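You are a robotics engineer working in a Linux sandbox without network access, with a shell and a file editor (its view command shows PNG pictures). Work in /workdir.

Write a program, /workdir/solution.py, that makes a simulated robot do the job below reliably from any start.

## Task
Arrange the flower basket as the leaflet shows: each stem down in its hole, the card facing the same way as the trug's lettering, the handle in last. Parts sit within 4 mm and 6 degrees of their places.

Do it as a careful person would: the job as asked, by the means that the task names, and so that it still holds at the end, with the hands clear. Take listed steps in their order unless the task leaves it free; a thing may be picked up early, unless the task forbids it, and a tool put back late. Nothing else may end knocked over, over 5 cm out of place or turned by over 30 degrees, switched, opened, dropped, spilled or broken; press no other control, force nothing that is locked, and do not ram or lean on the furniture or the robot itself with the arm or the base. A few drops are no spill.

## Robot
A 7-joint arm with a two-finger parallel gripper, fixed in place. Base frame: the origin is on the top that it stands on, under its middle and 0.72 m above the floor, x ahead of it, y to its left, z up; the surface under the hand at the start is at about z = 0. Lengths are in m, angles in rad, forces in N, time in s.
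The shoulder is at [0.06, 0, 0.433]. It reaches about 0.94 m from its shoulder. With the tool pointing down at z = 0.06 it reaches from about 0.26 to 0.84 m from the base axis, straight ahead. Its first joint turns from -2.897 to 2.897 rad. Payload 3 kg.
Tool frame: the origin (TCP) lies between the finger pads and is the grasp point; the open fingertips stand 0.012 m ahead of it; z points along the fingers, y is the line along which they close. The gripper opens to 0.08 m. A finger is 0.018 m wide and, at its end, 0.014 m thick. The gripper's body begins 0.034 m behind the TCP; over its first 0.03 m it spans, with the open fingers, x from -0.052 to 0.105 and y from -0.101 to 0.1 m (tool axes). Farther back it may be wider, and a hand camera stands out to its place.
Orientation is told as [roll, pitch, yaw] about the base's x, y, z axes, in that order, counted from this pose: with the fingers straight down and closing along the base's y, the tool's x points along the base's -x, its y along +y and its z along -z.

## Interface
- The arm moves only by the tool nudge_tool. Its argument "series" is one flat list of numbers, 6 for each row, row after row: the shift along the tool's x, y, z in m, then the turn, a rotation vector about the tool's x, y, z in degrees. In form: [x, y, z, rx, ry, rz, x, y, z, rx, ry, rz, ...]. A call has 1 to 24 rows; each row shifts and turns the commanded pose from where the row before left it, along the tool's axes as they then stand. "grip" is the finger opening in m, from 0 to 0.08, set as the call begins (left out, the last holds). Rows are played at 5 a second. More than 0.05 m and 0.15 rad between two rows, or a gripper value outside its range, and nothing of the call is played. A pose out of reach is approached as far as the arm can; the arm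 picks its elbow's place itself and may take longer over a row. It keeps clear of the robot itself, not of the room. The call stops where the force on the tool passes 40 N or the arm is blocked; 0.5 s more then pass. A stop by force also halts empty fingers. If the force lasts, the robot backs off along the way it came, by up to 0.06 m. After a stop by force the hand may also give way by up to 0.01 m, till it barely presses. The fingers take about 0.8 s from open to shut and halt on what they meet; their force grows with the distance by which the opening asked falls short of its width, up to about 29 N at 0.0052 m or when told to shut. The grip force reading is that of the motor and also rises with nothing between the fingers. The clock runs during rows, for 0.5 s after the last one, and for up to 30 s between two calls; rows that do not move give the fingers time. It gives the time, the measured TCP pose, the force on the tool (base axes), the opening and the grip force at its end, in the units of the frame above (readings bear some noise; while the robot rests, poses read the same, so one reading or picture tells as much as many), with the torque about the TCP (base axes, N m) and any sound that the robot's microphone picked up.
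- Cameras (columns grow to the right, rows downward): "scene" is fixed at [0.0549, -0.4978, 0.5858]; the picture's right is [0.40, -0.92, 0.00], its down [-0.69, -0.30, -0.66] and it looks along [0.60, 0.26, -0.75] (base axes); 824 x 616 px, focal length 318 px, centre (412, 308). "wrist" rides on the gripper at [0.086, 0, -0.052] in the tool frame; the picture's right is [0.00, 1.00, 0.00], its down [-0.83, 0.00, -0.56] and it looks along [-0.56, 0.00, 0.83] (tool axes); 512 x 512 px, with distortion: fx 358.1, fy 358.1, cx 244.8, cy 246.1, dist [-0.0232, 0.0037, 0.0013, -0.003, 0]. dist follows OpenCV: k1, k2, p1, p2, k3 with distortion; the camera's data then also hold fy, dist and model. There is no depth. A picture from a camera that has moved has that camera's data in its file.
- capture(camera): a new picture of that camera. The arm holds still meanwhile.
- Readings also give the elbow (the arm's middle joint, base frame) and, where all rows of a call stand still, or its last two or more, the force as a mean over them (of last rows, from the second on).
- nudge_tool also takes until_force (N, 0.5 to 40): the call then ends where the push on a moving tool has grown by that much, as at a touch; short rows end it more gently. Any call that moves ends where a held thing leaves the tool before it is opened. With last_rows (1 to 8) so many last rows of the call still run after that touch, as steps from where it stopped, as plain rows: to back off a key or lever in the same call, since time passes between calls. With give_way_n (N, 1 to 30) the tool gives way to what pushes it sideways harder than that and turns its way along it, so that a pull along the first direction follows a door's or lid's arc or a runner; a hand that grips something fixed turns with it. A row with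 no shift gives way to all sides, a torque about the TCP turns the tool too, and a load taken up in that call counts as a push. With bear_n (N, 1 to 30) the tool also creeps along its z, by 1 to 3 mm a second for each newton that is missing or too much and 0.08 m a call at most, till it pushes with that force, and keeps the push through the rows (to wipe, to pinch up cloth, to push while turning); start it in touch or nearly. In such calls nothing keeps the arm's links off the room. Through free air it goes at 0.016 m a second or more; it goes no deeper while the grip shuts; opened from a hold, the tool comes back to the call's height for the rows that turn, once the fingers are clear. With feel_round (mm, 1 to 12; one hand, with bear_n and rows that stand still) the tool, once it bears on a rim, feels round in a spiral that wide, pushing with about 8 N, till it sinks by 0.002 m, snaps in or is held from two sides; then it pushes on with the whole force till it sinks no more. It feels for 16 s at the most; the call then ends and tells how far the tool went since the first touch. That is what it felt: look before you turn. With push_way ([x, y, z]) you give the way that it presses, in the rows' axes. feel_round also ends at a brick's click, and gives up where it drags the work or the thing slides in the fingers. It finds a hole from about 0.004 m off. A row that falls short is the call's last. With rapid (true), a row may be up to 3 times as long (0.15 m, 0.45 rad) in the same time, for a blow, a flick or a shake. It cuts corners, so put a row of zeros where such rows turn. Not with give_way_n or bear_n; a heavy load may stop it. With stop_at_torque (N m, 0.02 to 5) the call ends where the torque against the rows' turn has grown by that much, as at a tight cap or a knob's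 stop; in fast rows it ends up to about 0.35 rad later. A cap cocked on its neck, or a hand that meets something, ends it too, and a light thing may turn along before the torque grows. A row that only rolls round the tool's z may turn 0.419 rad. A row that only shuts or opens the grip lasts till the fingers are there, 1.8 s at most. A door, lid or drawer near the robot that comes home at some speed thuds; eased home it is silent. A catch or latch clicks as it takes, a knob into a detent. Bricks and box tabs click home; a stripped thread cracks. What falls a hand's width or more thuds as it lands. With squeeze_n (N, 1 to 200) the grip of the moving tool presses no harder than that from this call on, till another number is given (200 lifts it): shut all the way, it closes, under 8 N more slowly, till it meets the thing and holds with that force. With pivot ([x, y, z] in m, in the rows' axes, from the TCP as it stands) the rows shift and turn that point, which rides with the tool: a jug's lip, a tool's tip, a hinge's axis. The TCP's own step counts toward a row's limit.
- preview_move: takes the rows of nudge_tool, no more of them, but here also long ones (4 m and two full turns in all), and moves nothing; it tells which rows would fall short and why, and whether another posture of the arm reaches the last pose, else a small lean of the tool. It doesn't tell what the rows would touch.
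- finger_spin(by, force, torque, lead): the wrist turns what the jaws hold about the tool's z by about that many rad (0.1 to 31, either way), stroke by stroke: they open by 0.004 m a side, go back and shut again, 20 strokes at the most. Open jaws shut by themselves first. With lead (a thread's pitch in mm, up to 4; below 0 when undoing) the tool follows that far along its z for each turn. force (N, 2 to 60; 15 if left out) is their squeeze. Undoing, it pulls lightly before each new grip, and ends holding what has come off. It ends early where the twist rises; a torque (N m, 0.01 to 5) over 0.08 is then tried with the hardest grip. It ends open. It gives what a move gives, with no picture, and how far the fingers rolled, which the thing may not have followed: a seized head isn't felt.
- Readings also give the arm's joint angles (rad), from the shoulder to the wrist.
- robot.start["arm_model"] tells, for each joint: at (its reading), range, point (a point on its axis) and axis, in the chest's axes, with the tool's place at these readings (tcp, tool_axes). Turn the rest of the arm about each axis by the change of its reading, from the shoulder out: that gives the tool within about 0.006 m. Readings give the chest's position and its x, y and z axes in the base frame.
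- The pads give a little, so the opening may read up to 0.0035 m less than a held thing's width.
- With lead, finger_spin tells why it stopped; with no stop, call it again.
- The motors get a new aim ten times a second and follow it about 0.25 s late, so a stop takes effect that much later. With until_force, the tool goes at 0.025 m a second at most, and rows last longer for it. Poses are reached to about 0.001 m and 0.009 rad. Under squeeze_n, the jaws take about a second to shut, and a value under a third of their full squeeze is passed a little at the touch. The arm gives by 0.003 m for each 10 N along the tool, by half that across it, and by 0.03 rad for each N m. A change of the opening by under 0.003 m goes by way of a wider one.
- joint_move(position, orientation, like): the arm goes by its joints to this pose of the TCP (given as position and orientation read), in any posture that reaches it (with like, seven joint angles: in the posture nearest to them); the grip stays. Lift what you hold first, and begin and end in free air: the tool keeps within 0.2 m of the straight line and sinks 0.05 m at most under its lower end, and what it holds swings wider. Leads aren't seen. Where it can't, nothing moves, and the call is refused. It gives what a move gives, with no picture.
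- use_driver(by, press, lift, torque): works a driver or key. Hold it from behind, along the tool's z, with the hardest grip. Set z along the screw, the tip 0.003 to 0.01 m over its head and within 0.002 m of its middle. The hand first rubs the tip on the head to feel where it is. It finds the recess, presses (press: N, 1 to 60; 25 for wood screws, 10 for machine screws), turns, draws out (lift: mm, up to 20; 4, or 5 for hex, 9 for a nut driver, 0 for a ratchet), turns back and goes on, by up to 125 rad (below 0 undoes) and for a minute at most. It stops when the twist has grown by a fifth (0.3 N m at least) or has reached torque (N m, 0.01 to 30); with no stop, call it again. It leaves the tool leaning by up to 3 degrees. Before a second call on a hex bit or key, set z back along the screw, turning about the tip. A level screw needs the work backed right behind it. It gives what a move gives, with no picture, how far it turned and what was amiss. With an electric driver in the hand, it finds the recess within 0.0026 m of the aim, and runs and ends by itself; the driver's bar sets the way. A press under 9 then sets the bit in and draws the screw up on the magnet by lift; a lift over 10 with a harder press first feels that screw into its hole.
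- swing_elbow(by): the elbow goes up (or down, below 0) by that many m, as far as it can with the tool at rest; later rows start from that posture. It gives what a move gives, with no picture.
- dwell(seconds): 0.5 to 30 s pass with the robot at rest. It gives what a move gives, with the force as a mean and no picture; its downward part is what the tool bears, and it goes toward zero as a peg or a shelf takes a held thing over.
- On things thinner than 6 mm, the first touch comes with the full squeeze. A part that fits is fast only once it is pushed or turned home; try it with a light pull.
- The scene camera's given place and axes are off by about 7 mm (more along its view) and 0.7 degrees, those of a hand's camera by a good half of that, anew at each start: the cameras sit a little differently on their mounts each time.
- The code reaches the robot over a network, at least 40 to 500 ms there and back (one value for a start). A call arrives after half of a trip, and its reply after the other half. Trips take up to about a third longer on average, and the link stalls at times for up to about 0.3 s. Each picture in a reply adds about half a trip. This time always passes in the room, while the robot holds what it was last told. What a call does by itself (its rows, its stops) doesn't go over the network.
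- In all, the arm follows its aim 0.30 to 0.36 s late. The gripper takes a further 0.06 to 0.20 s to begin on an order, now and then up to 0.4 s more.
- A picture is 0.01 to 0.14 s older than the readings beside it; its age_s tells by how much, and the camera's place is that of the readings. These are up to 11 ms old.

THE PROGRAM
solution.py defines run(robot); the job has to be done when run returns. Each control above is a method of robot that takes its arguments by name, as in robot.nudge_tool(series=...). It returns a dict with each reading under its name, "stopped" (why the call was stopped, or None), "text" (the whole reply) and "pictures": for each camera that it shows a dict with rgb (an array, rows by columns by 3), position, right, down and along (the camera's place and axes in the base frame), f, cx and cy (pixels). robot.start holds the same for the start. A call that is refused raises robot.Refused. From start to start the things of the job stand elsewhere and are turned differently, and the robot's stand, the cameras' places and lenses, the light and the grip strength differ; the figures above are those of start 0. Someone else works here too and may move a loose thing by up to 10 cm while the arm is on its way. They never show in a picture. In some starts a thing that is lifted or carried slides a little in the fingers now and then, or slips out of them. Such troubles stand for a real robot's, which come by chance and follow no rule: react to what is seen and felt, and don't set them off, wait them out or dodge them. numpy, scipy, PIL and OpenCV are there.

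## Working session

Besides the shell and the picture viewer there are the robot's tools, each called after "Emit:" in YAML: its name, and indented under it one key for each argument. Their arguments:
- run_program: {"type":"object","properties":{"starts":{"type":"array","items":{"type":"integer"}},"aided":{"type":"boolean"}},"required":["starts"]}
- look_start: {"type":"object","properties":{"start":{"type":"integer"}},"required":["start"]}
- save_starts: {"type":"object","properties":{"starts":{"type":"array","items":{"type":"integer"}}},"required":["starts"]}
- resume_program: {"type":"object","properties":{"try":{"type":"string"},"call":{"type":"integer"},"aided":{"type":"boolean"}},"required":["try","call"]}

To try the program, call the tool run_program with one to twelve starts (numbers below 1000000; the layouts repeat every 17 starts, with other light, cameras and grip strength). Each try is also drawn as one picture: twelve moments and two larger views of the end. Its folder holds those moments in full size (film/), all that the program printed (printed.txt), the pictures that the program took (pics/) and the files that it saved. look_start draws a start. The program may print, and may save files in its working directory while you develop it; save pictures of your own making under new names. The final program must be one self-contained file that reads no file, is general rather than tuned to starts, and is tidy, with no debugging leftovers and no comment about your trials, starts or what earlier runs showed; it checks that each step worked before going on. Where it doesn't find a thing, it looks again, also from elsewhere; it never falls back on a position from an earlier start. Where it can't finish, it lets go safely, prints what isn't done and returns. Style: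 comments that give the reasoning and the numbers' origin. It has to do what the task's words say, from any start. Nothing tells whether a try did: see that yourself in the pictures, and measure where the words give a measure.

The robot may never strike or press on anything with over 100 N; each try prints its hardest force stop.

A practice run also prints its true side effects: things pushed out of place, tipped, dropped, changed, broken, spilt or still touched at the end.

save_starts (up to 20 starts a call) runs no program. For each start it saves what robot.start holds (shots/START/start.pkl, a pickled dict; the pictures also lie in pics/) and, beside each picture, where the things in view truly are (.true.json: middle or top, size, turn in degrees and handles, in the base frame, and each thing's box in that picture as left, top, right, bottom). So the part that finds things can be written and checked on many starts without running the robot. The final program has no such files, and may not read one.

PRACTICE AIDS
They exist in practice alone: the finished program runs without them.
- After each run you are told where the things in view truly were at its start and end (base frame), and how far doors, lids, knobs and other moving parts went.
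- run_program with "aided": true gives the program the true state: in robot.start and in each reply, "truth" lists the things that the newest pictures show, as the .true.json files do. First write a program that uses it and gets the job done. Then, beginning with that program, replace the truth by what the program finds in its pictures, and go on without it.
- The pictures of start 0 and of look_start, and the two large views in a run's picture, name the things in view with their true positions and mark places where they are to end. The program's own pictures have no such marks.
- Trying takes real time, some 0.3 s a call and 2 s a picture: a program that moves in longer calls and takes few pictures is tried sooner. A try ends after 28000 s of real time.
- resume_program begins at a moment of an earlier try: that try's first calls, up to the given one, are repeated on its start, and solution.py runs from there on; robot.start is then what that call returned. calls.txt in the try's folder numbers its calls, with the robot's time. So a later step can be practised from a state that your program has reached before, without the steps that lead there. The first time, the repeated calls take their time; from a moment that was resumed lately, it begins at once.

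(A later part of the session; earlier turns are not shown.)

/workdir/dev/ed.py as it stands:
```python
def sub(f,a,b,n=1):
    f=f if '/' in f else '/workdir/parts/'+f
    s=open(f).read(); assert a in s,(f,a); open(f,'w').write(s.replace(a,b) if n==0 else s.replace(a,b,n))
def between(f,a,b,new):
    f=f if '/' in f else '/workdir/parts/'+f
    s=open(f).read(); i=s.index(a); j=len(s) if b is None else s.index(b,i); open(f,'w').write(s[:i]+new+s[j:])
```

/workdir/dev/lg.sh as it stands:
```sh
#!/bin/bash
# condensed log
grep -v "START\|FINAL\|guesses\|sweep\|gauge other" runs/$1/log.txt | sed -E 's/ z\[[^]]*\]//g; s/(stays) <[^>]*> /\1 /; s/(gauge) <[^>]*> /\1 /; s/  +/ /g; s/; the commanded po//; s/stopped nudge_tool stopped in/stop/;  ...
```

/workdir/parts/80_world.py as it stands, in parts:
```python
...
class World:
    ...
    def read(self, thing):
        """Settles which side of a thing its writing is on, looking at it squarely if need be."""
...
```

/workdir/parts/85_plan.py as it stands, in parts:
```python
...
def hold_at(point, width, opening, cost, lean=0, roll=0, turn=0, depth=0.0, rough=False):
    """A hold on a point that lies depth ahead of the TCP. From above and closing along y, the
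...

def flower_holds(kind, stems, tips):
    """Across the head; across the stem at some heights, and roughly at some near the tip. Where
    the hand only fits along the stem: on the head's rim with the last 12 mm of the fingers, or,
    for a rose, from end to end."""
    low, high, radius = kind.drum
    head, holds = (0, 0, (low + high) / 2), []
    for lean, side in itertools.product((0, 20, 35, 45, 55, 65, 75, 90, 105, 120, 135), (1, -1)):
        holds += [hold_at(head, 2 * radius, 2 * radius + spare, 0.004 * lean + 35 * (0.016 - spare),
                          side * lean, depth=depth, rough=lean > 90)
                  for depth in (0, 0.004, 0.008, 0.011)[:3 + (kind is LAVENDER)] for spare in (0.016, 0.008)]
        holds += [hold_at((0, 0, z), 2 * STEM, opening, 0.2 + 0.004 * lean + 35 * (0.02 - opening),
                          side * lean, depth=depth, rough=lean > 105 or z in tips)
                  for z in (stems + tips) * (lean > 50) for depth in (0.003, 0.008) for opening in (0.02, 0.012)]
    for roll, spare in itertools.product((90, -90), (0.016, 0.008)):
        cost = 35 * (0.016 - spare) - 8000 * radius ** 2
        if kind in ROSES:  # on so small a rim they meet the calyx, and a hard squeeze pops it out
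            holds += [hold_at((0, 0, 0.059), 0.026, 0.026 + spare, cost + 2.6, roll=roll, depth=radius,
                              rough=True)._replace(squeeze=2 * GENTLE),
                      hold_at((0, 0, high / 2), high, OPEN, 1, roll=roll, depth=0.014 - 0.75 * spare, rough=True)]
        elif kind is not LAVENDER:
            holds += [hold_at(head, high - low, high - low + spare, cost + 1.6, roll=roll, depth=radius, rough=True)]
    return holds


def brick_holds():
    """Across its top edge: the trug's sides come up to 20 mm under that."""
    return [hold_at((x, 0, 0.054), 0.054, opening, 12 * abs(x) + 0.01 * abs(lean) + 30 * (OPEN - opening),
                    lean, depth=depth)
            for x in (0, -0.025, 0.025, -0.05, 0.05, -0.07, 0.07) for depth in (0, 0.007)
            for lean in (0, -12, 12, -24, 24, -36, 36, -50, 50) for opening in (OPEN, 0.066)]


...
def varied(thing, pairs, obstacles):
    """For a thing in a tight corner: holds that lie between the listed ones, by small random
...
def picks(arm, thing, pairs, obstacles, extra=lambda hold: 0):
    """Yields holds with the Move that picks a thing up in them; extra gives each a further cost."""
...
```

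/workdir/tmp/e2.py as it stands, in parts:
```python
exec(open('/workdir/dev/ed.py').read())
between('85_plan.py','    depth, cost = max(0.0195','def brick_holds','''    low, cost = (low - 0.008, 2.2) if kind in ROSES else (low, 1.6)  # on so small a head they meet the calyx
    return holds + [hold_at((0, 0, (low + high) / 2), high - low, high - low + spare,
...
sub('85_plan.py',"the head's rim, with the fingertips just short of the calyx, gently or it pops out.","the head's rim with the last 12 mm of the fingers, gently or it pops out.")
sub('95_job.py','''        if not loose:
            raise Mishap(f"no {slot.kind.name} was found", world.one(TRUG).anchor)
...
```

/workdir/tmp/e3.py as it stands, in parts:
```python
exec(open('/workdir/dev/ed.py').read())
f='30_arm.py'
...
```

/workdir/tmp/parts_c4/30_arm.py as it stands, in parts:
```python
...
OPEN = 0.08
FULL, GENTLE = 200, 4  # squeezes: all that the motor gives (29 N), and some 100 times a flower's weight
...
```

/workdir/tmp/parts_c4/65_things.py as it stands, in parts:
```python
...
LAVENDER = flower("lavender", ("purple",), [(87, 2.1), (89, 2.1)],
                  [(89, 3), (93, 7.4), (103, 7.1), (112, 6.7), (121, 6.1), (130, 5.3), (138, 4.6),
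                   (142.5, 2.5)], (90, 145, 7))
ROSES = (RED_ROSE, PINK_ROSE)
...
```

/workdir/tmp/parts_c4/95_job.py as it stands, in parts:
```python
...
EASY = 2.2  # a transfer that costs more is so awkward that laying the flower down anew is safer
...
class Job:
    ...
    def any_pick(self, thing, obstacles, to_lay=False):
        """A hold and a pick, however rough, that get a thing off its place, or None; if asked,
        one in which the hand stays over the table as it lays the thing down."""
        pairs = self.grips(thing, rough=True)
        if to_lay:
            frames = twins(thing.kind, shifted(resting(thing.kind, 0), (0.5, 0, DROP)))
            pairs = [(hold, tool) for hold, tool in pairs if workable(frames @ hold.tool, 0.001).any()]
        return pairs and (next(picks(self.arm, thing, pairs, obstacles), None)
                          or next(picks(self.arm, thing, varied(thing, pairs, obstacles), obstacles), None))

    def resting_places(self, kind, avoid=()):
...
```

```bash
cd /workdir; for k in 4 5 7 0 3 11; do echo == $k; dev/lg.sh 018_start$k 190 | grep -v "stays\|reached" | head -40; done
```

```text
== 4
[0|0|4] TRY 200 rim/w72/z36/o80R 1.34 <pink rose [0.538 0.081 0.015] err[ 0.1 0.3 -0. ] dtilt0> tool z [ 0. -0. -1.]
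[1|2|4] rows [ 0.0839 0.6034 0.0546 2.3567 -0.1697 0.1848 -0.3288]
[2|5|4] went [1] True [ 0.087 0.6 0.052 2.358 -0.166 0.182 -0.33 ]
[6|12|4] gripped 0.0344 0.072
[8|17|4] LIFTED 0.0344 <pink rose [0.538 0.082 0.126] err[0. 0.5 0.3] dtilt1>
[9|24|8] went [0, 'S', 0] True [-0.798 0.613 0.003 2.381 -0.021 0.147 1.319]
[14|35|8] rows [-1.1664 0.285 0.3359 2.4494 0.4548 0.4902 0.957 ]
[15|37|8] went [1] True [-1.197 0.288 0.365 2.454 0.443 0.482 0.962]
[17|43|9] went [0, 'S', 0] True [-0.937 0.508 0.066 2.026 -0.119 0.967 -1.272]
[18|43|10] settle <pink rose [ 0.388 -0.342 0.01 ] err[-0.2 -0.4 0.1] dtilt-1> 2 0.665 0.926 [ 0.37 0.8 -0.02 0.5 0.45 0.84 0.49]
[18|43|10] OK 200
[18|43|11] TRY 10 rim/w72/z36/o80R 2.12 <red rose [ 0.308 -0.069 0.015] err[ 0.4 -0.4 -0.1] dtilt0> tool z [ 0. 0. -1.]
[19|46|13] rows [ 0.2748 0.6204 -0.7035 2.8945 -1.0202 -0.4571 -1.3082]
[19|46|14] rows [ 0.1588 0.556 -0.584 2.9306 -0.8559 -0.3957 -1.4865]
[21|55|14] went [0, 'S', 1] True [-0.88 0.483 0.253 2.726 -2.011 0.129 -0.593]
[27|66|14] gripped 0.0469 0.072
[28|70|14] LIFTED 0.0469 <red rose [ 0.308 -0.068 0.053] err[ 0.1 -0.1 0.4] dtilt-0>
[28|70|17] rows [-0.9873 1.0349 0.2528 1.4845 -0.7742 0.5633 -1.7993]
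[29|78|17] went [6] True [-1.002 1.033 0.267 1.491 -0.792 0.565 -1.787]
[34|89|18] rows [-0.9933 0.8469 0.3051 1.5006 -0.7183 0.7885 -1.7384]
[35|91|18] went [1] True [-0.988 0.843 0.298 1.506 -0.714 0.784 -1.74 ]
[37|96|19] went [0, 'S', 0] True [-0.431 1.016 -0.265 1.173 -0.12 1.267 0.295]
[38|96|20] settle <red rose [ 0.574 -0.51 0.01 ] err[0.4 0.1 0.1] dtilt-1> 2 0.656 0.731 [0.32 0.59 0.46 0.4 0.64 0.44]
[38|96|20] OK 10
[39|109|29] cpu 29.3
== 5
[0|0|4] TRY 10 rim/w72/z36/o80R 1.47 <red rose [0.259 0.546 0.023] err[-0.4 -0.3 -0.1] dtilt0> tool z [ 0. -0. -1.]
[3|6|4] went [0, 'S', 1] True [ 1.204 0.719 0.014 2.032 -0.021 0.393 1.223]
[11|18|5] gripped 0.0469 0.072
[13|23|5] LIFTED 0.0469 <red rose [0.259 0.546 0.134] err[-0.8 -0.1 0.5] dtilt-0>
[13|23|7] rows [ 1.4416 0.7339 0.1676 2.0967 -0.3452 0.3366 0.8469]
[14|29|7] went [1] True [ 1.44 0.738 0.164 2.1 -0.347 0.325 0.846]
[19|40|8] rows [1.1846 0.5223 0.424 2.0507 0.002 0.826 0.6457]
[20|42|8] went [1] True [1.182 0.527 0.424 2.053 0. 0.817 0.639]
[22|45|9] went [0, 'S', 0] True [1.243 0.721 0.119 1.782 0.742 1.026 1.658]
[23|45|10] settle <red rose [0.021 0.551 0.01 ] err[-1.1 -1.6 0.4] dtilt-1> 2 0.607 0.65 [0.42 0.46 0.5 0.43 0.55]
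[23|45|10] OK 10
[23|45|11] TRY 200 rim/w72/z36/o80R 2.01 <pink rose [0.352 0.458 0.015] err[-0.2 0. 0. ] dtilt-0> tool z [ 0. -0. -1.]
[26|54|11] went [0, 'S', 1] True [ 0.855 0.672 0.115 2.162 -0.23 0.318 0.394]
[30|61|12] gripped 0.0363 0.072
[32|66|12] LIFTED 0.0344 <pink rose [0.349 0.458 0.124] err[ 0.1 -0.8 3.7] dtilt2>
[35|77|15] stop row 3: the held thing left the toolse is now the measured one [0.4, 0.7, 2.3]
[35|77|15] SOUND ['heard: thud']
[35|77|15] went [1, 'S', 1] False [ 1.487 0.979 0.106 1.625 -0.286 0.29 -2.909]
[36|78|15] MISHAP the pink rose slipped out 200
[37|80|15] rows [ 1.4847 0.5467 0.143 1.7372 -0.3117 0.542 -2.7494]
[38|82|15] went [1] True [ 1.504 0.552 0.126 1.724 -0.286 0.552 -2.765]
[39|82|15] rows [ 1.4722 0.4685 -0.0233 1.8857 -0.0042 0.5277 -2.0882]
[40|85|15] went [1] True [ 1.47 0.475 -0.021 1.88 0.002 0.531 -2.093]
[41|85|16] rows [ 1.6246 0.2354 -0.0411 2.254 -0.0957 0.398 -1.875 ]
[42|88|16] went [1] True [ 1.592 0.239 -0.009 2.253 -0.103 0.396 -1.871]
[43|88|18] rows [ 1.3558 0.4965 0.1095 2.0948 0.3275 0.2408 -1.8269]
[44|92|18] went [1] True [ 1.361 0.503 0.105 2.089 0.347 0.243 -1.847]
[45|92|18] rows [ 1.1066 0.9801 0.3886 1.2247 0.104 0.9426 -2.8314]
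[46|95|18] went [1] True [ 1.105 0.981 0.393 1.225 0.096 0.942 -2.82 ]
[47|95|19] settle <pink rose [0.029 0.719 0.036] err[-1.1 0.7 -0.5] dtilt-1> 2 0.81 0.711 [ 0.49 0.57 -0.01]
[47|95|19] TRY 10 rim/w72/z36/o80R 1.28 <pink rose [0.322 0.282 0.015] err[-0.4 0.1 -0. ] dtilt-0> tool z [-0. -0. -1.]
[48|98|21] rows [ 1.4142 0.5757 -0.3488 2.5333 1.2609 0.1967 1.0515]
[51|114|21] went [18] True [ 1.449 0.578 -0.386 2.531 1.255 0.222 1.058]
[58|127|21] gripped 0.0468 0.072
[59|130|21] LIFTED 0.0468 <pink rose [0.322 0.281 0.054] err[-0.6 -0.3 0.3] dtilt-0>
[59|130|25] rows [ 0.9423 0.5514 -0.0064 2.5524 0.088 0.0381 -1.7687]
[61|144|25] went [15] True [ 0.927 0.552 0. 2.559 0.054 0.031 -1.738]
[66|155|26] rows [ 1.0115 0.2156 -0.1908 2.5718 -0.0362 0.402 -1.6783]
[67|158|26] went [1] True [ 0.997 0.211 -0.182 2.576 -0.047 0.398 -1.672]
[68|158|26] rows [ 1.5643 0.5844 -0.3637 2.0321 -0.2035 1.2196 -0.0407]
== 7
[0|0|4] TRY 10 rim/w72/z36/o80R 1.2 <red rose [0.163 0.523 0.015] err[-0.2 -0.5 0.1] dtilt-0> tool z [ 0. -0. -1.]
[2|5|5] went [0, 'S', 0] True [ 1.37 0.667 0.005 2.194 -0.019 0.281 0.67 ]
[10|16|5] gripped 0.0456 0.072
[11|19|5] LIFTED 0.0446 <red rose [0.163 0.523 0.056] err[-0.2 -0. 0.6] dtilt-0>
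[12|26|9] went [0, 'S', 0] True [ 1.401 0.665 0.131 2.253 -0.344 0.241 -0.777]
[17|37|9] rows [ 1.4686 0.3994 0.1361 2.1885 -0.3744 0.8053 -0.6214]
[18|39|9] went [1] True [ 1.489 0.4 0.117 2.189 -0.363 0.799 -0.632]
[20|44|10] went [0, 'S', 0] True [ 1.799 0.728 -0.218 1.66 0.267 1.269 1.169]
[21|44|11] settle <red rose [0.055 0.502 0.01 ] err[ 0.5 -0.5 0.1] dtilt-1> 2 0.683 0.858 [ 0.66 0.77 -0.06 0.09 0.04 0.77]
[21|44|11] OK 10
[22|59|23] cpu 22.7
== 0
[0|0|16] cpu 16.4
== 3
[1|14|15] cpu 14.7
== 11
[0|0|15] cpu 15.5
```

```bash
cd /workdir; export OMP_NUM_THREADS=1; python3 - <<'E'
exec(open('/workdir/dev/ed.py').read())
between('85_plan.py','def flower_holds(','    low, high, radius = kind.drum','''def flower_holds(kind, stems, tips):
    """Across the head; across the stem at some heights, and roughly at some near the tip; and,
    where the hand only fits along the stem, on the head's rim with the last 12 mm of the fingers."""
''')
between('85_plan.py','    for roll, spare in itertools.product((90, -90)','def brick_holds','''    # On a rose's small rim the fingers meet the calyx too, and a hard squeeze would pop it out.
    low, cost, squeeze = (low - 0.008, 2.6, 2 * GENTLE) if kind in ROSES else (low, 1.6, FULL)
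    return holds + [hold_at((0, 0, (low + high) / 2), high - low, high - low + spare,
                            cost - 8000 * radius ** 2 + 35 * (0.016 - spare),
                            roll=roll, depth=radius, rough=True)._replace(squeeze=squeeze)
                    for roll in (90, -90) for spare in (0.016, 0.008) if kind is not LAVENDER]


''')
sub('85_plan.py',"askew = rough and not thing.upright and hold.opening < min(hold.width + 0.01, OPEN) if is_flower \\","askew = rough and not thing.upright and hold.opening - hold.width < 0.01 if is_flower \\")
# a varied hold is only sought where no listed one is good
sub('95_job.py','''        return pairs and (next(picks(self.arm, thing, pairs, obstacles), None)
                          or next(picks(self.arm, thing, varied(thing, pairs, obstacles), obstacles), None))
''','''        found = list(itertools.islice(picks(self.arm, thing, pairs, obstacles), 1)) if pairs else []
        if pairs and (not found or to_lay and found[0][1].cost > EASY):
            found += itertools.islice(picks(self.arm, thing, varied(thing, pairs, obstacles), obstacles), 1)
        return min(found, key=lambda each: each[1].cost, default=None)
''')
E
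sed -i 's/^_S=.*//' /dev/null; dev/mk.sh dev/x_log.py dev/x_run.py; rm -rf tmp/parts_019; cp -r parts tmp/parts_019
```

```text
2845 solution.py
sed: couldn't edit /dev/null: not a regular file
```

Emit:
run_program:
  starts: [51,52,53,54,56,57,58,59,60,61,66,72]
  aided: true

```text
start 51: the program ran to its end; ended at 1029 s after 502 calls; force stops 0; side effects: none; picture: runs/019_start51/film.png
truly, at the start (base frame, m): blue wooden trug middle [0.238, -0.425, 0.025], turned 6.0 degrees; green foam brick middle [0.205, -0.728, 0.037], turned -72.0 degrees; red chenille rose middle [0.465, -0.087, 0.01], turned -11.0 degrees; red chenille rose middle [0.356, -0.046, 0.023], turned 171.0 degrees; pink chenille rose middle [0.152, -0.256, 0.009], turned -171.0 degrees; pink chenille rose middle [0.431, -0.47, 0.015], turned -39.0 degrees; white chenille daisy middle [0.218, -0.119, 0.02], turned -5.0 degrees; white chenille daisy middle [0.415, -0.268, 0.012], turned -25.0 degrees; chenille lavender sprig middle [0.383, -0.094, 0.081], turned -90.0 degrees; chenille lavender sprig middle [0.382, -0.195, 0.081], turned -90.0 degrees; chenille sunflower middle [0.401, 0.038, 0.015], turned -99.0 degrees; greeting card pick middle [0.279, -0.703, 0.045], turned -72.0 degrees; cane handle middle [0.324, -0.688, 0.109], turned -72.0 degrees
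truly, at the end (base frame, m): blue wooden trug middle [0.238, -0.429, 0.025], turned 6.0 degrees; green foam brick middle [0.238, -0.427, 0.059], turned 6.0 degrees; red chenille rose middle [0.465, -0.087, 0.01], turned -11.0 degrees; red chenille rose middle [0.356, -0.046, 0.023], turned 171.0 degrees; pink chenille rose middle [0.152, -0.256, 0.009], turned -171.0 degrees; pink chenille rose middle [0.431, -0.47, 0.015], turned -39.0 degrees; white chenille daisy middle [0.218, -0.119, 0.02], turned -5.0 degrees; white chenille daisy middle [0.415, -0.268, 0.012], turned -25.0 degrees; chenille lavender sprig middle [0.383, -0.094, 0.081], turned -90.0 degrees; chenille lavender sprig middle [0.382, -0.195, 0.081], turned -90.0 degrees; chenille sunflower middle [0.401, 0.038, 0.015], turned -99.0 degrees; cane handle middle [0.324, -0.689, 0.109], turned -72.0 degrees; handle board middle [0.258, -0.711, 0.018], turned -72.0 degrees; basket leaflet middle [0.568, -0.34, 0.133], turned -90.0 degrees
Trying again: the card slipped out.
Trying again: no brick was found.
Trying again: no brick was found.
EXC Trouble('no brick can be found')
undone 12 cpu 205 calls 502

start 52: the program ran to its end; ended at 718 s after 279 calls; force stops 0; side effects: none; picture: runs/019_start52/film.png
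truly, at the start (base frame, m): blue wooden trug middle [0.363, 0.003, 0.025], turned -51.0 degrees; green foam brick middle [0.619, -0.2, 0.037], turned 107.0 degrees; red chenille rose middle [0.196, 0.021, 0.015], turned -34.0 degrees; red chenille rose middle [0.317, 0.316, 0.01], turned 13.0 degrees; pink chenille rose middle [0.301, -0.043, 0.015], turned 89.0 degrees; pink chenille rose middle [0.206, 0.442, 0.015], turned -111.0 degrees; white chenille daisy middle [0.39, 0.206, 0.012], turned -170.0 degrees; white chenille daisy middle [0.203, 0.114, 0.016], turned -50.0 degrees; chenille lavender sprig middle [0.196, 0.346, 0.081], turned -45.0 degrees; chenille lavender sprig middle [0.266, 0.273, 0.081], turned -45.0 degrees; chenille sunflower middle [0.124, 0.398, 0.019], turned -156.0 degrees; greeting card pick middle [0.688, -0.155, 0.045], turned -74.0 degrees; cane handle middle [0.733, -0.142, 0.109], turned -74.0 degrees; handle board middle [0.666, -0.162, 0.018], turned -74.0 degrees
truly, at the end (base frame, m): blue wooden trug middle [0.363, 0.003, 0.025], turned -51.0 degrees; green foam brick middle [0.363, 0.002, 0.041], turned 129.0 degrees; red chenille rose middle [0.317, 0.316, 0.01], turned 13.0 degrees; pink chenille rose middle [0.302, -0.038, 0.015], turned 86.0 degrees; pink chenille rose middle [0.206, 0.442, 0.015], turned -111.0 degrees; white chenille daisy middle [0.39, 0.206, 0.012], turned -170.0 degrees; white chenille daisy middle [0.203, 0.114, 0.016], turned -50.0 degrees; chenille lavender sprig middle [0.196, 0.346, 0.081], turned -45.0 degrees; chenille lavender sprig middle [0.266, 0.273, 0.081], turned -45.0 degrees; chenille sunflower middle [0.124, 0.398, 0.019], turned -156.0 degrees; greeting card pick middle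 [0.255, -0.079, 0.004], turned -69.0 degrees; cane handle middle [0.734, -0.142, 0.109], turned -74.0 degrees; basket leaflet middle [0.5, 0.302, 0.133], turned -45.0 degrees; flower board middle [0.179, 0.257, 0.017], turned -45.0 degrees; handle board middle [0.666, -0.162, 0.018], turned -74.0 degrees
Trying again: there is no room to set the card down as it is held.
Trying again: there is no room to set the card down as it is held.
Trying again: there is no room to set the card down as it is held.
Trying again: there is no room to set the card down as it is held.
Trying again: there is no room to set the card down as it is held.
Trying again: there is no room to set the card down as it is held.
Trying again: there is no room to set the card down as it is held.
Trying again: there is no room to set the card down as it is held.
Trying again: there is no room to set the card down as it is held.
Trying again: there is no room to set the card down as it is held.
EXC Trouble('a step failed too often')
undone 11 cpu 232 calls 279

start 53: the program ran to its end; ended at 347 s after 148 calls; force stops 0; side effects: none; picture: runs/019_start53/film.png
truly, at the start (base frame, m): blue wooden trug middle [0.33, 0.143, 0.025], turned -87.0 degrees; green foam brick middle [0.263, -0.148, 0.037], turned -94.0 degrees; red chenille rose middle [0.431, 0.48, 0.015], turned 149.0 degrees; red chenille rose middle [0.43, 0.172, 0.015], turned -49.0 degrees; pink chenille rose middle [0.315, 0.683, 0.036], turned 37.0 degrees; pink chenille rose middle [0.437, 0.382, 0.015], turned -174.0 degrees; white chenille daisy middle [0.283, 0.648, 0.011], turned 178.0 degrees; white chenille daisy middle [0.193, 0.16, 0.012], turned 171.0 degrees; chenille lavender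 sprig middle [0.379, 0.499, 0.081], turned -92.0 degrees; chenille lavender sprig middle [0.374, 0.398, 0.081], turned -92.0 degrees; chenille sunflower middle [0.398, 0.566, 0.019], turned 123.0 degrees; greeting card pick middle [0.341, -0.154, 0.045], turned -94.0 degrees; cane handle middle [0.388, -0.157, 0.109], turned -94.0 degrees; basket leaflet middle [0.568, 0.26, 0.133], turned -90.0 degrees; flower board middle [0.302, 0.45, 0.017], turned -92.0 degrees
truly, at the end (base frame, m): blue wooden trug middle [0.33, 0.143, 0.025], turned -87.0 degrees; green foam brick middle [0.292, -0.158, 0.037], turned -94.0 degrees; red chenille rose middle [0.431, 0.48, 0.015], turned 149.0 degrees; red chenille rose middle [0.43, 0.172, 0.015], turned -49.0 degrees; pink chenille rose middle [0.315, 0.683, 0.036], turned 37.0 degrees; pink chenille rose middle [0.437, 0.382, 0.015], turned -174.0 degrees; white chenille daisy middle [0.283, 0.648, 0.011], turned 178.0 degrees; white chenille daisy middle [0.193, 0.16, 0.012], turned 171.0 degrees; chenille lavender sprig middle [0.379, 0.499, 0.081], turned -92.0 degrees; chenille lavender sprig middle [0.374, 0.398, 0.081], turned -92.0 degrees; chenille sunflower middle [0.398, 0.566, 0.019], turned 123.0 degrees; greeting card pick middle [0.341, -0.154, 0.045], turned -94.0 degrees; cane handle middle [0.388, -0.157, 0.109], turned -94.0 degrees; handle board middle [0.318, -0.152, 0.018], turned -94.0 degrees
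Trying again: the brick is no longer where it was.
Trying again: the brick is out of the hand's reach.
Trying again: the brick is out of the hand's reach.
Trying again: the brick is out of the hand's reach.
Trying again: the brick is out of the hand's reach.
Trying again: the brick is out of the hand's reach.
Trying again: the brick is out of the hand's reach.
Trying again: the brick is out of the hand's reach.
Trying again: the brick is out of the hand's reach.
Trying again: the brick is out of the hand's reach.
EXC Trouble('a step failed too often')
undone 12 cpu 127 calls 148

start 54: the program ran to its end; ended at 446 s after 137 calls; force stops 0; side effects: none; picture: runs/019_start54/film.png
truly, at the start (base frame, m): blue wooden trug middle [0.225, 0.383, 0.025], turned 1.0 degrees; green foam brick middle [0.281, -0.063, 0.037], turned 115.0 degrees; red chenille rose middle [0.254, 0.49, 0.015], turned 53.0 degrees; red chenille rose middle [0.141, 0.818, 0.015], turned 175.0 degrees; pink chenille rose middle [0.394, 0.478, 0.015], turned 128.0 degrees; pink chenille rose middle [0.194, 0.711, 0.023], turned 66.0 degrees; white chenille daisy middle [0.168, 0.474, 0.012], turned -136.0 degrees; white chenille daisy middle [0.175, 0.292, 0.017], turned 15.0 degrees; chenille lavender sprig middle [0.388, 0.707, 0.081], turned -91.0 degrees; chenille lavender sprig middle [0.384, 0.606, 0.081], turned -91.0 degrees; chenille sunflower middle [0.205, 0.573, 0.019], turned -25.0 degrees; greeting card pick middle [0.329, 0.019, 0.045], turned -71.0 degrees; cane handle middle [0.373, 0.034, 0.109], turned -71.0 degrees; basket leaflet middle [0.556, 0.41, 0.133], turned -87.0 degrees
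truly, at the end (base frame, m): blue wooden trug middle [0.225, 0.383, 0.025], turned 1.0 degrees; green foam brick middle [0.35, -0.165, 0.035], turned 89.0 degrees; red chenille rose middle [0.254, 0.49, 0.015], turned 53.0 degrees; red chenille rose middle [0.141, 0.818, 0.015], turned 175.0 degrees; pink chenille rose middle [0.394, 0.478, 0.015], turned 128.0 degrees; pink chenille rose middle [0.194, 0.711, 0.023], turned 66.0 degrees; white chenille daisy middle [0.168, 0.474, 0.012], turned -136.0 degrees; white chenille daisy middle [0.175, 0.292, 0.017], turned 15.0 degrees; chenille lavender sprig middle [0.388, 0.707, 0.081], turned -91.0 degrees; chenille lavender sprig middle [0.384, 0.606, 0.081], turned -91.0 degrees; chenille sunflower middle [0.205, 0.573, 0.019], turned -25.0 degrees; greeting card pick middle [0.329, 0.019, 0.045], turned -71.0 degrees; cane handle middle [0.373, 0.034, 0.109], turned -71.0 degrees; handle board middle [0.307, 0.011, 0.018], turned -71.0 degrees
Trying again: the brick slipped out.
Trying again: the brick did not go into its place.
Trying again: there is no room to set the brick down as it is held.
Trying again: there is no room to set the brick down as it is held.
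Trying again: there is no room to set the brick down as it is held.
Trying again: there is no room to set the brick down as it is held.
Trying again: there is no room to set the brick down as it is held.
Trying again: there is no room to set the brick down as it is held.
Trying again: there is no room to set the brick down as it is held.
Trying again: there is no room to set the brick down as it is held.
EXC Trouble('a step failed too often')
undone 12 cpu 328 calls 137

start 56: the program ran to its end; ended at 1223 s after 547 calls; force stops 0; side effects: none; picture: runs/019_start56/film.png
truly, at the start (base frame, m): blue wooden trug middle [0.12, 0.366, 0.025], turned 175.0 degrees; green foam brick middle [0.279, 0.043, 0.037], turned -71.0 degrees; red chenille rose middle [0.259, 0.546, 0.023], turned -180.0 degrees; red chenille rose middle [0.195, 0.286, 0.015], turned 40.0 degrees; pink chenille rose middle [0.352, 0.458, 0.015], turned 44.0 degrees; pink chenille rose middle [0.322, 0.282, 0.015], turned -68.0 degrees; white chenille daisy middle [0.198, 0.711, 0.015], turned -148.0 degrees; white chenille daisy middle [0.167, 0.594, 0.016], turned -113.0 degrees; chenille lavender sprig middle [0.377, 0.657, 0.081], turned -98.0 degrees; chenille lavender sprig middle [0.362, 0.557, 0.081], turned -98.0 degrees; chenille sunflower middle [0.416, 0.743, 0.019], turned -82.0 degrees; greeting card pick middle [0.353, 0.068, 0.045], turned -71.0 degrees; cane handle middle [0.397, 0.084, 0.109], turned -71.0 degrees; flower board middle [0.296, 0.616, 0.017], turned -98.0 degrees
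truly, at the end (base frame, m): blue wooden trug middle [0.12, 0.366, 0.025], turned 175.0 degrees; green foam brick middle [0.12, 0.367, 0.041], turned 174.0 degrees; red chenille rose middle [0.043, 0.39, 0.078], turned 15.0 degrees; red chenille rose middle [0.201, 0.374, 0.078], turned -75.0 degrees; pink chenille rose middle [0.163, 0.378, 0.078], turned -63.0 degrees; pink chenille rose middle [0.081, 0.388, 0.078], turned -75.0 degrees; white chenille daisy middle [0.081, 0.353, 0.096], turned -15.0 degrees; white chenille daisy middle [0.161, 0.348, 0.096], turned -9.0 degrees; chenille lavender sprig middle [0.042, 0.359, 0.114], turned -163.0 degrees; chenille lavender sprig middle [0.201, 0.342, 0.114], turned -118.0 degrees; chenille sunflower middle [0.122, 0.352, 0.113], turned -8.0 degrees; greeting card pick middle [0.121, 0.385, 0.079], turned 179.0 degrees; cane handle middle [0.12, 0.364, 0.123], turned -5.0 degrees; flower board middle [0.296, 0.616, 0.017], turned -98.0 degrees
undone 0 cpu 228 calls 547

start 57: the program ran to its end; ended at 379 s after 132 calls; force stops 0; side effects: basket handle is still touched; picture: runs/019_start57/film.png
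truly, at the start (base frame, m): blue wooden trug middle [0.388, -0.034, 0.025], turned -139.0 degrees; green foam brick middle [0.462, -0.111, 0.029], turned 54.0 degrees; red chenille rose middle [0.484, 0.255, 0.015], turned -25.0 degrees; red chenille rose middle [0.542, 0.317, 0.015], turned -85.0 degrees; pink chenille rose middle [0.458, 0.155, 0.023], turned 53.0 degrees; pink chenille rose middle [0.341, 0.057, 0.015], turned 45.0 degrees; white chenille daisy middle [0.713, 0.35, 0.012], turned -122.0 degrees; white chenille daisy middle [0.758, 0.288, 0.016], turned 103.0 degrees; chenille lavender sprig middle [0.727, 0.152, 0.081], turned -137.0 degrees; chenille lavender sprig middle [0.651, 0.085, 0.081], turned -137.0 degrees; chenille sunflower middle [0.556, 0.029, 0.015], turned 86.0 degrees; greeting card pick middle [0.121, -0.236, 0.045], turned -136.0 degrees; cane handle middle [0.154, -0.27, 0.109], turned -136.0 degrees; basket leaflet middle [0.674, -0.13, 0.133], turned -136.0 degrees; flower board middle [0.639, 0.173, 0.017], turned -137.0 degrees
truly, at the end (base frame, m): blue wooden trug middle [0.388, -0.034, 0.025], turned -139.0 degrees; green foam brick middle [0.388, -0.036, 0.041], turned 41.0 degrees; red chenille rose middle [0.484, 0.255, 0.015], turned -25.0 degrees; red chenille rose middle [0.542, 0.317, 0.015], turned -85.0 degrees; pink chenille rose middle [0.458, 0.155, 0.023], turned 53.0 degrees; pink chenille rose middle [0.341, 0.057, 0.015], turned 45.0 degrees; white chenille daisy middle [0.713, 0.35, 0.012], turned -122.0 degrees; white chenille daisy middle [0.758, 0.288, 0.016], turned 103.0 degrees; chenille lavender sprig middle [0.727, 0.152, 0.081], turned -137.0 degrees; chenille lavender sprig middle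 [0.651, 0.085, 0.081], turned -137.0 degrees; chenille sunflower middle [0.556, 0.029, 0.015], turned 86.0 degrees; greeting card pick middle [0.292, -0.421, 0.003], turned -152.0 degrees; cane handle middle [0.157, -0.273, 0.109], turned -136.0 degrees; handle board middle [0.106, -0.22, 0.018], turned -136.0 degrees
Trying again: the card did not go into its place.
Trying again: there is no room to set the card down as it is held.
Trying again: there is no room to set the card down as it is held.
Trying again: there is no room to set the card down as it is held.
Trying again: there is no room to set the card down as it is held.
Trying again: there is no room to set the card down as it is held.
Trying again: there is no room to set the card down as it is held.
Trying again: there is no room to set the card down as it is held.
Trying again: there is no room to set the card down as it is held.
Trying again: there is no room to set the card down as it is held.
EXC Trouble('a step failed too often')
undone 11 cpu 221 calls 132

start 58: the program ran to its end; ended at 1545 s after 731 calls; force stops 0; side effects: none; picture: runs/019_start58/film.png
truly, at the start (base frame, m): blue wooden trug middle [0.392, 0.15, 0.025], turned 78.0 degrees; green foam brick middle [0.271, -0.216, 0.037], turned 65.0 degrees; red chenille rose middle [0.248, 0.536, 0.023], turned -1.0 degrees; red chenille rose middle [0.163, 0.524, 0.015], turned 40.0 degrees; pink chenille rose middle [0.212, 0.339, 0.015], turned 49.0 degrees; pink chenille rose middle [0.183, 0.134, 0.015], turned -42.0 degrees; white chenille daisy middle [0.195, 0.414, 0.011], turned -51.0 degrees; white chenille daisy middle [0.264, 0.193, 0.012], turned -30.0 degrees; chenille lavender sprig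 middle [0.408, 0.535, 0.081], turned -86.0 degrees; chenille lavender sprig middle [0.413, 0.434, 0.081], turned -86.0 degrees; chenille sunflower middle [0.293, 0.442, 0.036], turned -54.0 degrees; greeting card pick middle [0.352, -0.18, 0.045], turned -104.0 degrees; cane handle middle [0.398, -0.191, 0.109], turned -104.0 degrees; basket leaflet middle [0.568, 0.26, 0.133], turned -90.0 degrees; flower board middle [0.336, 0.48, 0.017], turned -86.0 degrees
truly, at the end (base frame, m): blue wooden trug middle [0.394, 0.15, 0.025], turned 79.0 degrees; green foam brick middle [0.394, 0.151, 0.041], turned -101.0 degrees; red chenille rose middle [0.427, 0.226, 0.078], turned -30.0 degrees; red chenille rose middle [0.395, 0.07, 0.078], turned 131.0 degrees; pink chenille rose middle [0.402, 0.11, 0.078], turned -120.0 degrees; pink chenille rose middle [0.418, 0.186, 0.078], turned -105.0 degrees; white chenille daisy middle [0.37, 0.117, 0.096], turned -59.0 degrees; white chenille daisy middle [0.388, 0.194, 0.096], turned 14.0 degrees; chenille lavender sprig middle [0.366, 0.077, 0.114], turned -87.0 degrees; chenille lavender sprig middle [0.396, 0.23, 0.114], turned -155.0 degrees; chenille sunflower middle [0.376, 0.153, 0.113], turned -74.0 degrees; greeting card pick middle [0.412, 0.148, 0.079], turned 78.0 degrees; cane handle middle [0.394, 0.149, 0.123], turned 79.0 degrees; basket leaflet middle [0.568, 0.26, 0.133], turned -90.0 degrees
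Trying again: the brick did not go into its place.
undone 0 cpu 283 calls 731

start 59: the program ran to its end; ended at 1309 s after 526 calls; force stops 0; side effects: none; picture: runs/019_start59/film.png
truly, at the start (base frame, m): blue wooden trug middle [0.355, 0.256, 0.025], turned -83.0 degrees; green foam brick middle [0.349, -0.098, 0.037], turned 92.0 degrees; red chenille rose middle [0.148, 0.636, 0.015], turned -1.0 degrees; red chenille rose middle [0.36, 0.73, 0.015], turned 119.0 degrees; pink chenille rose middle [0.214, 0.717, 0.015], turned -128.0 degrees; pink chenille rose middle [0.201, 0.388, 0.015], turned 102.0 degrees; white chenille daisy middle [0.35, 0.583, 0.06], turned 6.0 degrees; white chenille daisy middle [0.225, 0.314, 0.012], turned 160.0 degrees; chenille lavender sprig middle [0.384, 0.607, 0.08], turned -90.0 degrees; chenille lavender sprig middle [0.381, 0.505, 0.081], turned -90.0 degrees; chenille sunflower middle [0.417, 0.436, 0.03], turned -90.0 degrees; greeting card pick middle [0.425, -0.085, 0.045], turned -102.0 degrees; cane handle middle [0.471, -0.095, 0.109], turned -102.0 degrees; basket leaflet middle [0.573, 0.35, 0.133], turned -91.0 degrees
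truly, at the end (base frame, m): blue wooden trug middle [0.355, 0.256, 0.025], turned -83.0 degrees; green foam brick middle [0.356, 0.258, 0.041], turned 97.0 degrees; red chenille rose middle [0.332, 0.335, 0.078], turned 34.0 degrees; red chenille rose middle [0.349, 0.178, 0.078], turned -75.0 degrees; pink chenille rose middle [0.346, 0.215, 0.078], turned -120.0 degrees; pink chenille rose middle [0.336, 0.297, 0.078], turned 16.0 degrees; white chenille daisy middle [0.369, 0.297, 0.096], turned -124.0 degrees; white chenille daisy middle [0.378, 0.218, 0.096], turned -44.0 degrees; chenille lavender sprig middle [0.365, 0.337, 0.114], turned 168.0 degrees; chenille lavender sprig middle [0.383, 0.177, 0.114], turned 146.0 degrees; chenille sunflower middle [0.371, 0.256, 0.113], turned -29.0 degrees; greeting card pick middle [0.338, 0.256, 0.079], turned -84.0 degrees; cane handle middle [0.355, 0.257, 0.123], turned 97.0 degrees; flower board middle [0.307, 0.555, 0.017], turned -90.0 degrees; basket leaflet middle [0.573, 0.35, 0.133], turned -91.0 degrees
undone 0 cpu 232 calls 526

start 60: the program ran to its end; ended at 346 s after 88 calls; force stops 0; side effects: none; picture: runs/019_start60/film.png
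truly, at the start (base frame, m): blue wooden trug middle [0.373, 0.046, 0.025], turned -132.0 degrees; green foam brick middle [0.139, -0.245, 0.037], turned 33.0 degrees; red chenille rose middle [0.576, 0.115, 0.023], turned -169.0 degrees; red chenille rose middle [0.33, 0.238, 0.015], turned 178.0 degrees; pink chenille rose middle [0.769, 0.32, 0.023], turned -112.0 degrees; pink chenille rose middle [0.508, 0.268, 0.044], turned 39.0 degrees; white chenille daisy middle [0.781, 0.179, 0.012], turned 34.0 degrees; white chenille daisy middle [0.523, 0.389, 0.016], turned -135.0 degrees; chenille lavender sprig middle [0.699, 0.252, 0.081], turned -134.0 degrees; chenille lavender sprig middle [0.628, 0.181, 0.081], turned -134.0 degrees; chenille sunflower middle [0.345, 0.309, 0.015], turned 125.0 degrees; greeting card pick middle [0.214, -0.275, 0.045], turned -147.0 degrees; cane handle middle [0.239, -0.315, 0.109], turned -147.0 degrees; handle board middle [0.201, -0.256, 0.018], turned -147.0 degrees; basket leaflet middle [0.612, -0.114, 0.133], turned -135.0 degrees
truly, at the end (base frame, m): blue wooden trug middle [0.373, 0.046, 0.025], turned -132.0 degrees; green foam brick middle [0.139, -0.245, 0.037], turned 33.0 degrees; red chenille rose middle [0.576, 0.115, 0.023], turned -169.0 degrees; red chenille rose middle [0.33, 0.238, 0.015], turned 178.0 degrees; pink chenille rose middle [0.769, 0.32, 0.023], turned -112.0 degrees; pink chenille rose middle [0.508, 0.268, 0.044], turned 39.0 degrees; white chenille daisy middle [0.781, 0.179, 0.012], turned 34.0 degrees; white chenille daisy middle [0.523, 0.389, 0.016], turned -135.0 degrees; chenille lavender sprig middle [0.699, 0.252, 0.081], turned -134.0 degrees; chenille lavender sprig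 middle [0.628, 0.181, 0.081], turned -134.0 degrees; chenille sunflower middle [0.345, 0.309, 0.015], turned 125.0 degrees; greeting card pick middle [0.214, -0.275, 0.045], turned -147.0 degrees; cane handle middle [0.239, -0.315, 0.109], turned -147.0 degrees; handle board middle [0.201, -0.256, 0.018], turned -147.0 degrees
Trying again: the arm found no way to the brick.
Trying again: the arm found no way to the brick.
Trying again: the arm found no way to the brick.
Trying again: the arm found no way to the brick.
Trying again: the arm found no way to the brick.
Trying again: the brick is out of the hand's reach.
Trying again: the brick is out of the hand's reach.
Trying again: the brick is out of the hand's reach.
Trying again: the brick is out of the hand's reach.
Trying again: the brick is out of the hand's reach.
EXC Trouble('a step failed too often')
undone 12 cpu 528 calls 88

start 61: the program ran to its end; ended at 970 s after 430 calls; force stops 0; side effects: none; picture: runs/019_start61/film.png
truly, at the start (base frame, m): blue wooden trug middle [0.502, 0.269, 0.025], turned -103.0 degrees; green foam brick middle [0.778, 0.284, 0.037], turned -12.0 degrees; red chenille rose middle [0.285, 0.424, 0.023], turned -1.0 degrees; red chenille rose middle [0.264, 0.371, 0.023], turned 27.0 degrees; pink chenille rose middle [0.386, 0.177, 0.015], turned 99.0 degrees; pink chenille rose middle [0.335, 0.389, 0.015], turned -146.0 degrees; white chenille daisy middle [0.267, 0.183, 0.012], turned 119.0 degrees; white chenille daisy middle [0.025, 0.27, 0.016], turned -86.0 degrees; chenille lavender sprig middle [0.094, 0.383, 0.081], turned 0.0 degrees; chenille lavender sprig middle [0.195, 0.381, 0.081], turned 0.0 degrees; chenille sunflower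 middle [-0.026, 0.339, 0.019], turned -151.0 degrees; greeting card pick middle [0.777, 0.376, 0.045], turned 13.0 degrees; cane handle middle [0.766, 0.421, 0.109], turned 13.0 degrees
truly, at the end (base frame, m): blue wooden trug middle [0.502, 0.269, 0.025], turned -103.0 degrees; green foam brick middle [0.507, 0.267, 0.062], turned -103.0 degrees; red chenille rose middle [0.285, 0.424, 0.023], turned -1.0 degrees; red chenille rose middle [0.264, 0.371, 0.023], turned 27.0 degrees; pink chenille rose middle [0.386, 0.177, 0.015], turned 99.0 degrees; pink chenille rose middle [0.335, 0.389, 0.015], turned -146.0 degrees; white chenille daisy middle [0.267, 0.183, 0.012], turned 119.0 degrees; white chenille daisy middle [0.025, 0.27, 0.016], turned -86.0 degrees; chenille lavender sprig middle [0.094, 0.383, 0.081], turned 0.0 degrees; chenille lavender sprig middle [0.195, 0.381, 0.081], turned 0.0 degrees; chenille sunflower middle [-0.026, 0.339, 0.019], turned -151.0 degrees; greeting card pick middle [0.401, 0.292, 0.004], turned -94.0 degrees; handle board middle [0.782, 0.352, 0.018], turned 13.0 degrees; basket leaflet middle [0.34, 0.568, 0.133], turned 0.0 degrees
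Trying again: the card is not in its place.
Trying again: no brick was found.
Trying again: no brick was found.
EXC Trouble('no brick can be found')
undone 12 cpu 166 calls 430

start 66: the program ran to its end; ended at 1028 s after 493 calls; force stops 0; side effects: none; picture: runs/019_start66/film.png
truly, at the start (base frame, m): blue wooden trug middle [0.308, 0.36, 0.025], turned -90.0 degrees; green foam brick middle [0.27, 0.028, 0.037], turned 105.0 degrees; red chenille rose middle [0.171, 0.515, 0.015], turned 95.0 degrees; red chenille rose middle [0.218, 0.721, 0.028], turned 9.0 degrees; pink chenille rose middle [0.38, 0.424, 0.015], turned -19.0 degrees; pink chenille rose middle [0.47, 0.703, 0.01], turned -11.0 degrees; white chenille daisy middle [0.158, 0.622, 0.011], turned 29.0 degrees; white chenille daisy middle [0.235, 0.219, 0.012], turned 179.0 degrees; chenille lavender sprig middle [0.383, 0.706, 0.081], turned -90.0 degrees; chenille lavender sprig middle [0.381, 0.605, 0.081], turned -90.0 degrees; chenille sunflower middle [0.268, 0.75, 0.019], turned -172.0 degrees; greeting card pick middle [0.385, 0.043, 0.045], turned -82.0 degrees; cane handle middle [0.432, 0.049, 0.109], turned -82.0 degrees
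truly, at the end (base frame, m): blue wooden trug middle [0.307, 0.36, 0.025], turned -90.0 degrees; green foam brick middle [0.308, 0.368, 0.06], turned 90.0 degrees; red chenille rose middle [0.171, 0.515, 0.015], turned 95.0 degrees; red chenille rose middle [0.218, 0.721, 0.028], turned 9.0 degrees; pink chenille rose middle [0.073, 0.728, 0.01], turned -49.0 degrees; pink chenille rose middle [0.47, 0.703, 0.01], turned -11.0 degrees; white chenille daisy middle [0.158, 0.622, 0.011], turned 29.0 degrees; white chenille daisy middle [0.235, 0.219, 0.012], turned 179.0 degrees; chenille lavender sprig middle [0.383, 0.706, 0.081], turned -90.0 degrees; chenille lavender sprig middle [0.381, 0.605, 0.081], turned -90.0 degrees; chenille sunflower middle [0.268, 0.75, 0.019], turned -172.0 degrees; greeting card pick middle [0.385, 0.042, 0.045], turned -82.0 degrees; cane handle middle [0.432, 0.049, 0.109], turned -82.0 degrees; basket leaflet middle [0.542, 0.434, 0.133], turned -92.0 degrees; flower board middle [0.308, 0.655, 0.017], turned -90.0 degrees
Trying again: the brick did not go into its place.
Trying again: the brick did not go into its place.
Trying again: there is no room to set the brick down as it is held.
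Trying again: there is no room to set the brick down as it is held.
Trying again: there is no room to set the brick down as it is held.
Trying again: there is no room to set the brick down as it is held.
Trying again: there is no room to set the brick down as it is held.
Trying again: there is no room to set the brick down as it is held.
Trying again: there is no room to set the brick down as it is held.
Trying again: there is no room to set the brick down as it is held.
EXC Trouble('a step failed too often')
undone 12 cpu 138 calls 493

start 72: the program ran to its end; ended at 1126 s after 531 calls; force stops 0; side effects: none; picture: runs/019_start72/film.png
truly, at the start (base frame, m): blue wooden trug middle [0.554, -0.09, 0.025], turned -54.0 degrees; green foam brick middle [0.703, -0.426, 0.037], turned -29.0 degrees; red chenille rose middle [0.308, -0.069, 0.015], turned -68.0 degrees; red chenille rose middle [0.47, 0.124, 0.015], turned 155.0 degrees; pink chenille rose middle [0.222, -0.002, 0.01], turned 55.0 degrees; pink chenille rose middle [0.538, 0.081, 0.015], turned -144.0 degrees; white chenille daisy middle [0.327, 0.086, 0.02], turned -125.0 degrees; white chenille daisy middle [0.376, 0.254, 0.012], turned -172.0 degrees; chenille lavender sprig middle [0.337, 0.204, 0.081], turned -45.0 degrees; chenille lavender sprig middle [0.408, 0.132, 0.081], turned -45.0 degrees; chenille sunflower middle [0.372, -0.167, 0.015], turned 102.0 degrees; greeting card pick middle [0.74, -0.357, 0.045], turned -29.0 degrees; cane handle middle [0.763, -0.316, 0.109], turned -29.0 degrees; basket leaflet middle [0.642, 0.161, 0.133], turned -45.0 degrees; flower board middle [0.32, 0.115, 0.017], turned -45.0 degrees
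truly, at the end (base frame, m): blue wooden trug middle [0.554, -0.089, 0.025], turned -54.0 degrees; green foam brick middle [0.554, -0.087, 0.041], turned -54.0 degrees; red chenille rose middle [0.493, -0.033, 0.078], turned 78.0 degrees; red chenille rose middle [0.589, -0.161, 0.078], turned 14.0 degrees; pink chenille rose middle [0.564, -0.128, 0.078], turned 45.0 degrees; pink chenille rose middle [0.518, -0.066, 0.078], turned 0.0 degrees; white chenille daisy middle [0.591, -0.113, 0.096], turned -105.0 degrees; white chenille daisy middle [0.544, -0.048, 0.096], turned -105.0 degrees; chenille lavender sprig middle [0.616, -0.146, 0.114], turned -104.0 degrees; chenille lavender sprig middle [0.52, -0.016, 0.114], turned -76.0 degrees; chenille sunflower middle [0.567, -0.075, 0.113], turned -106.0 degrees; greeting card pick middle [0.539, -0.098, 0.079], turned -54.0 degrees; cane handle middle [0.554, -0.09, 0.123], turned -54.0 degrees; basket leaflet middle [0.642, 0.161, 0.133], turned -45.0 degrees
Trying again: the pink rose did not come free.
undone 0 cpu 231 calls 531
```

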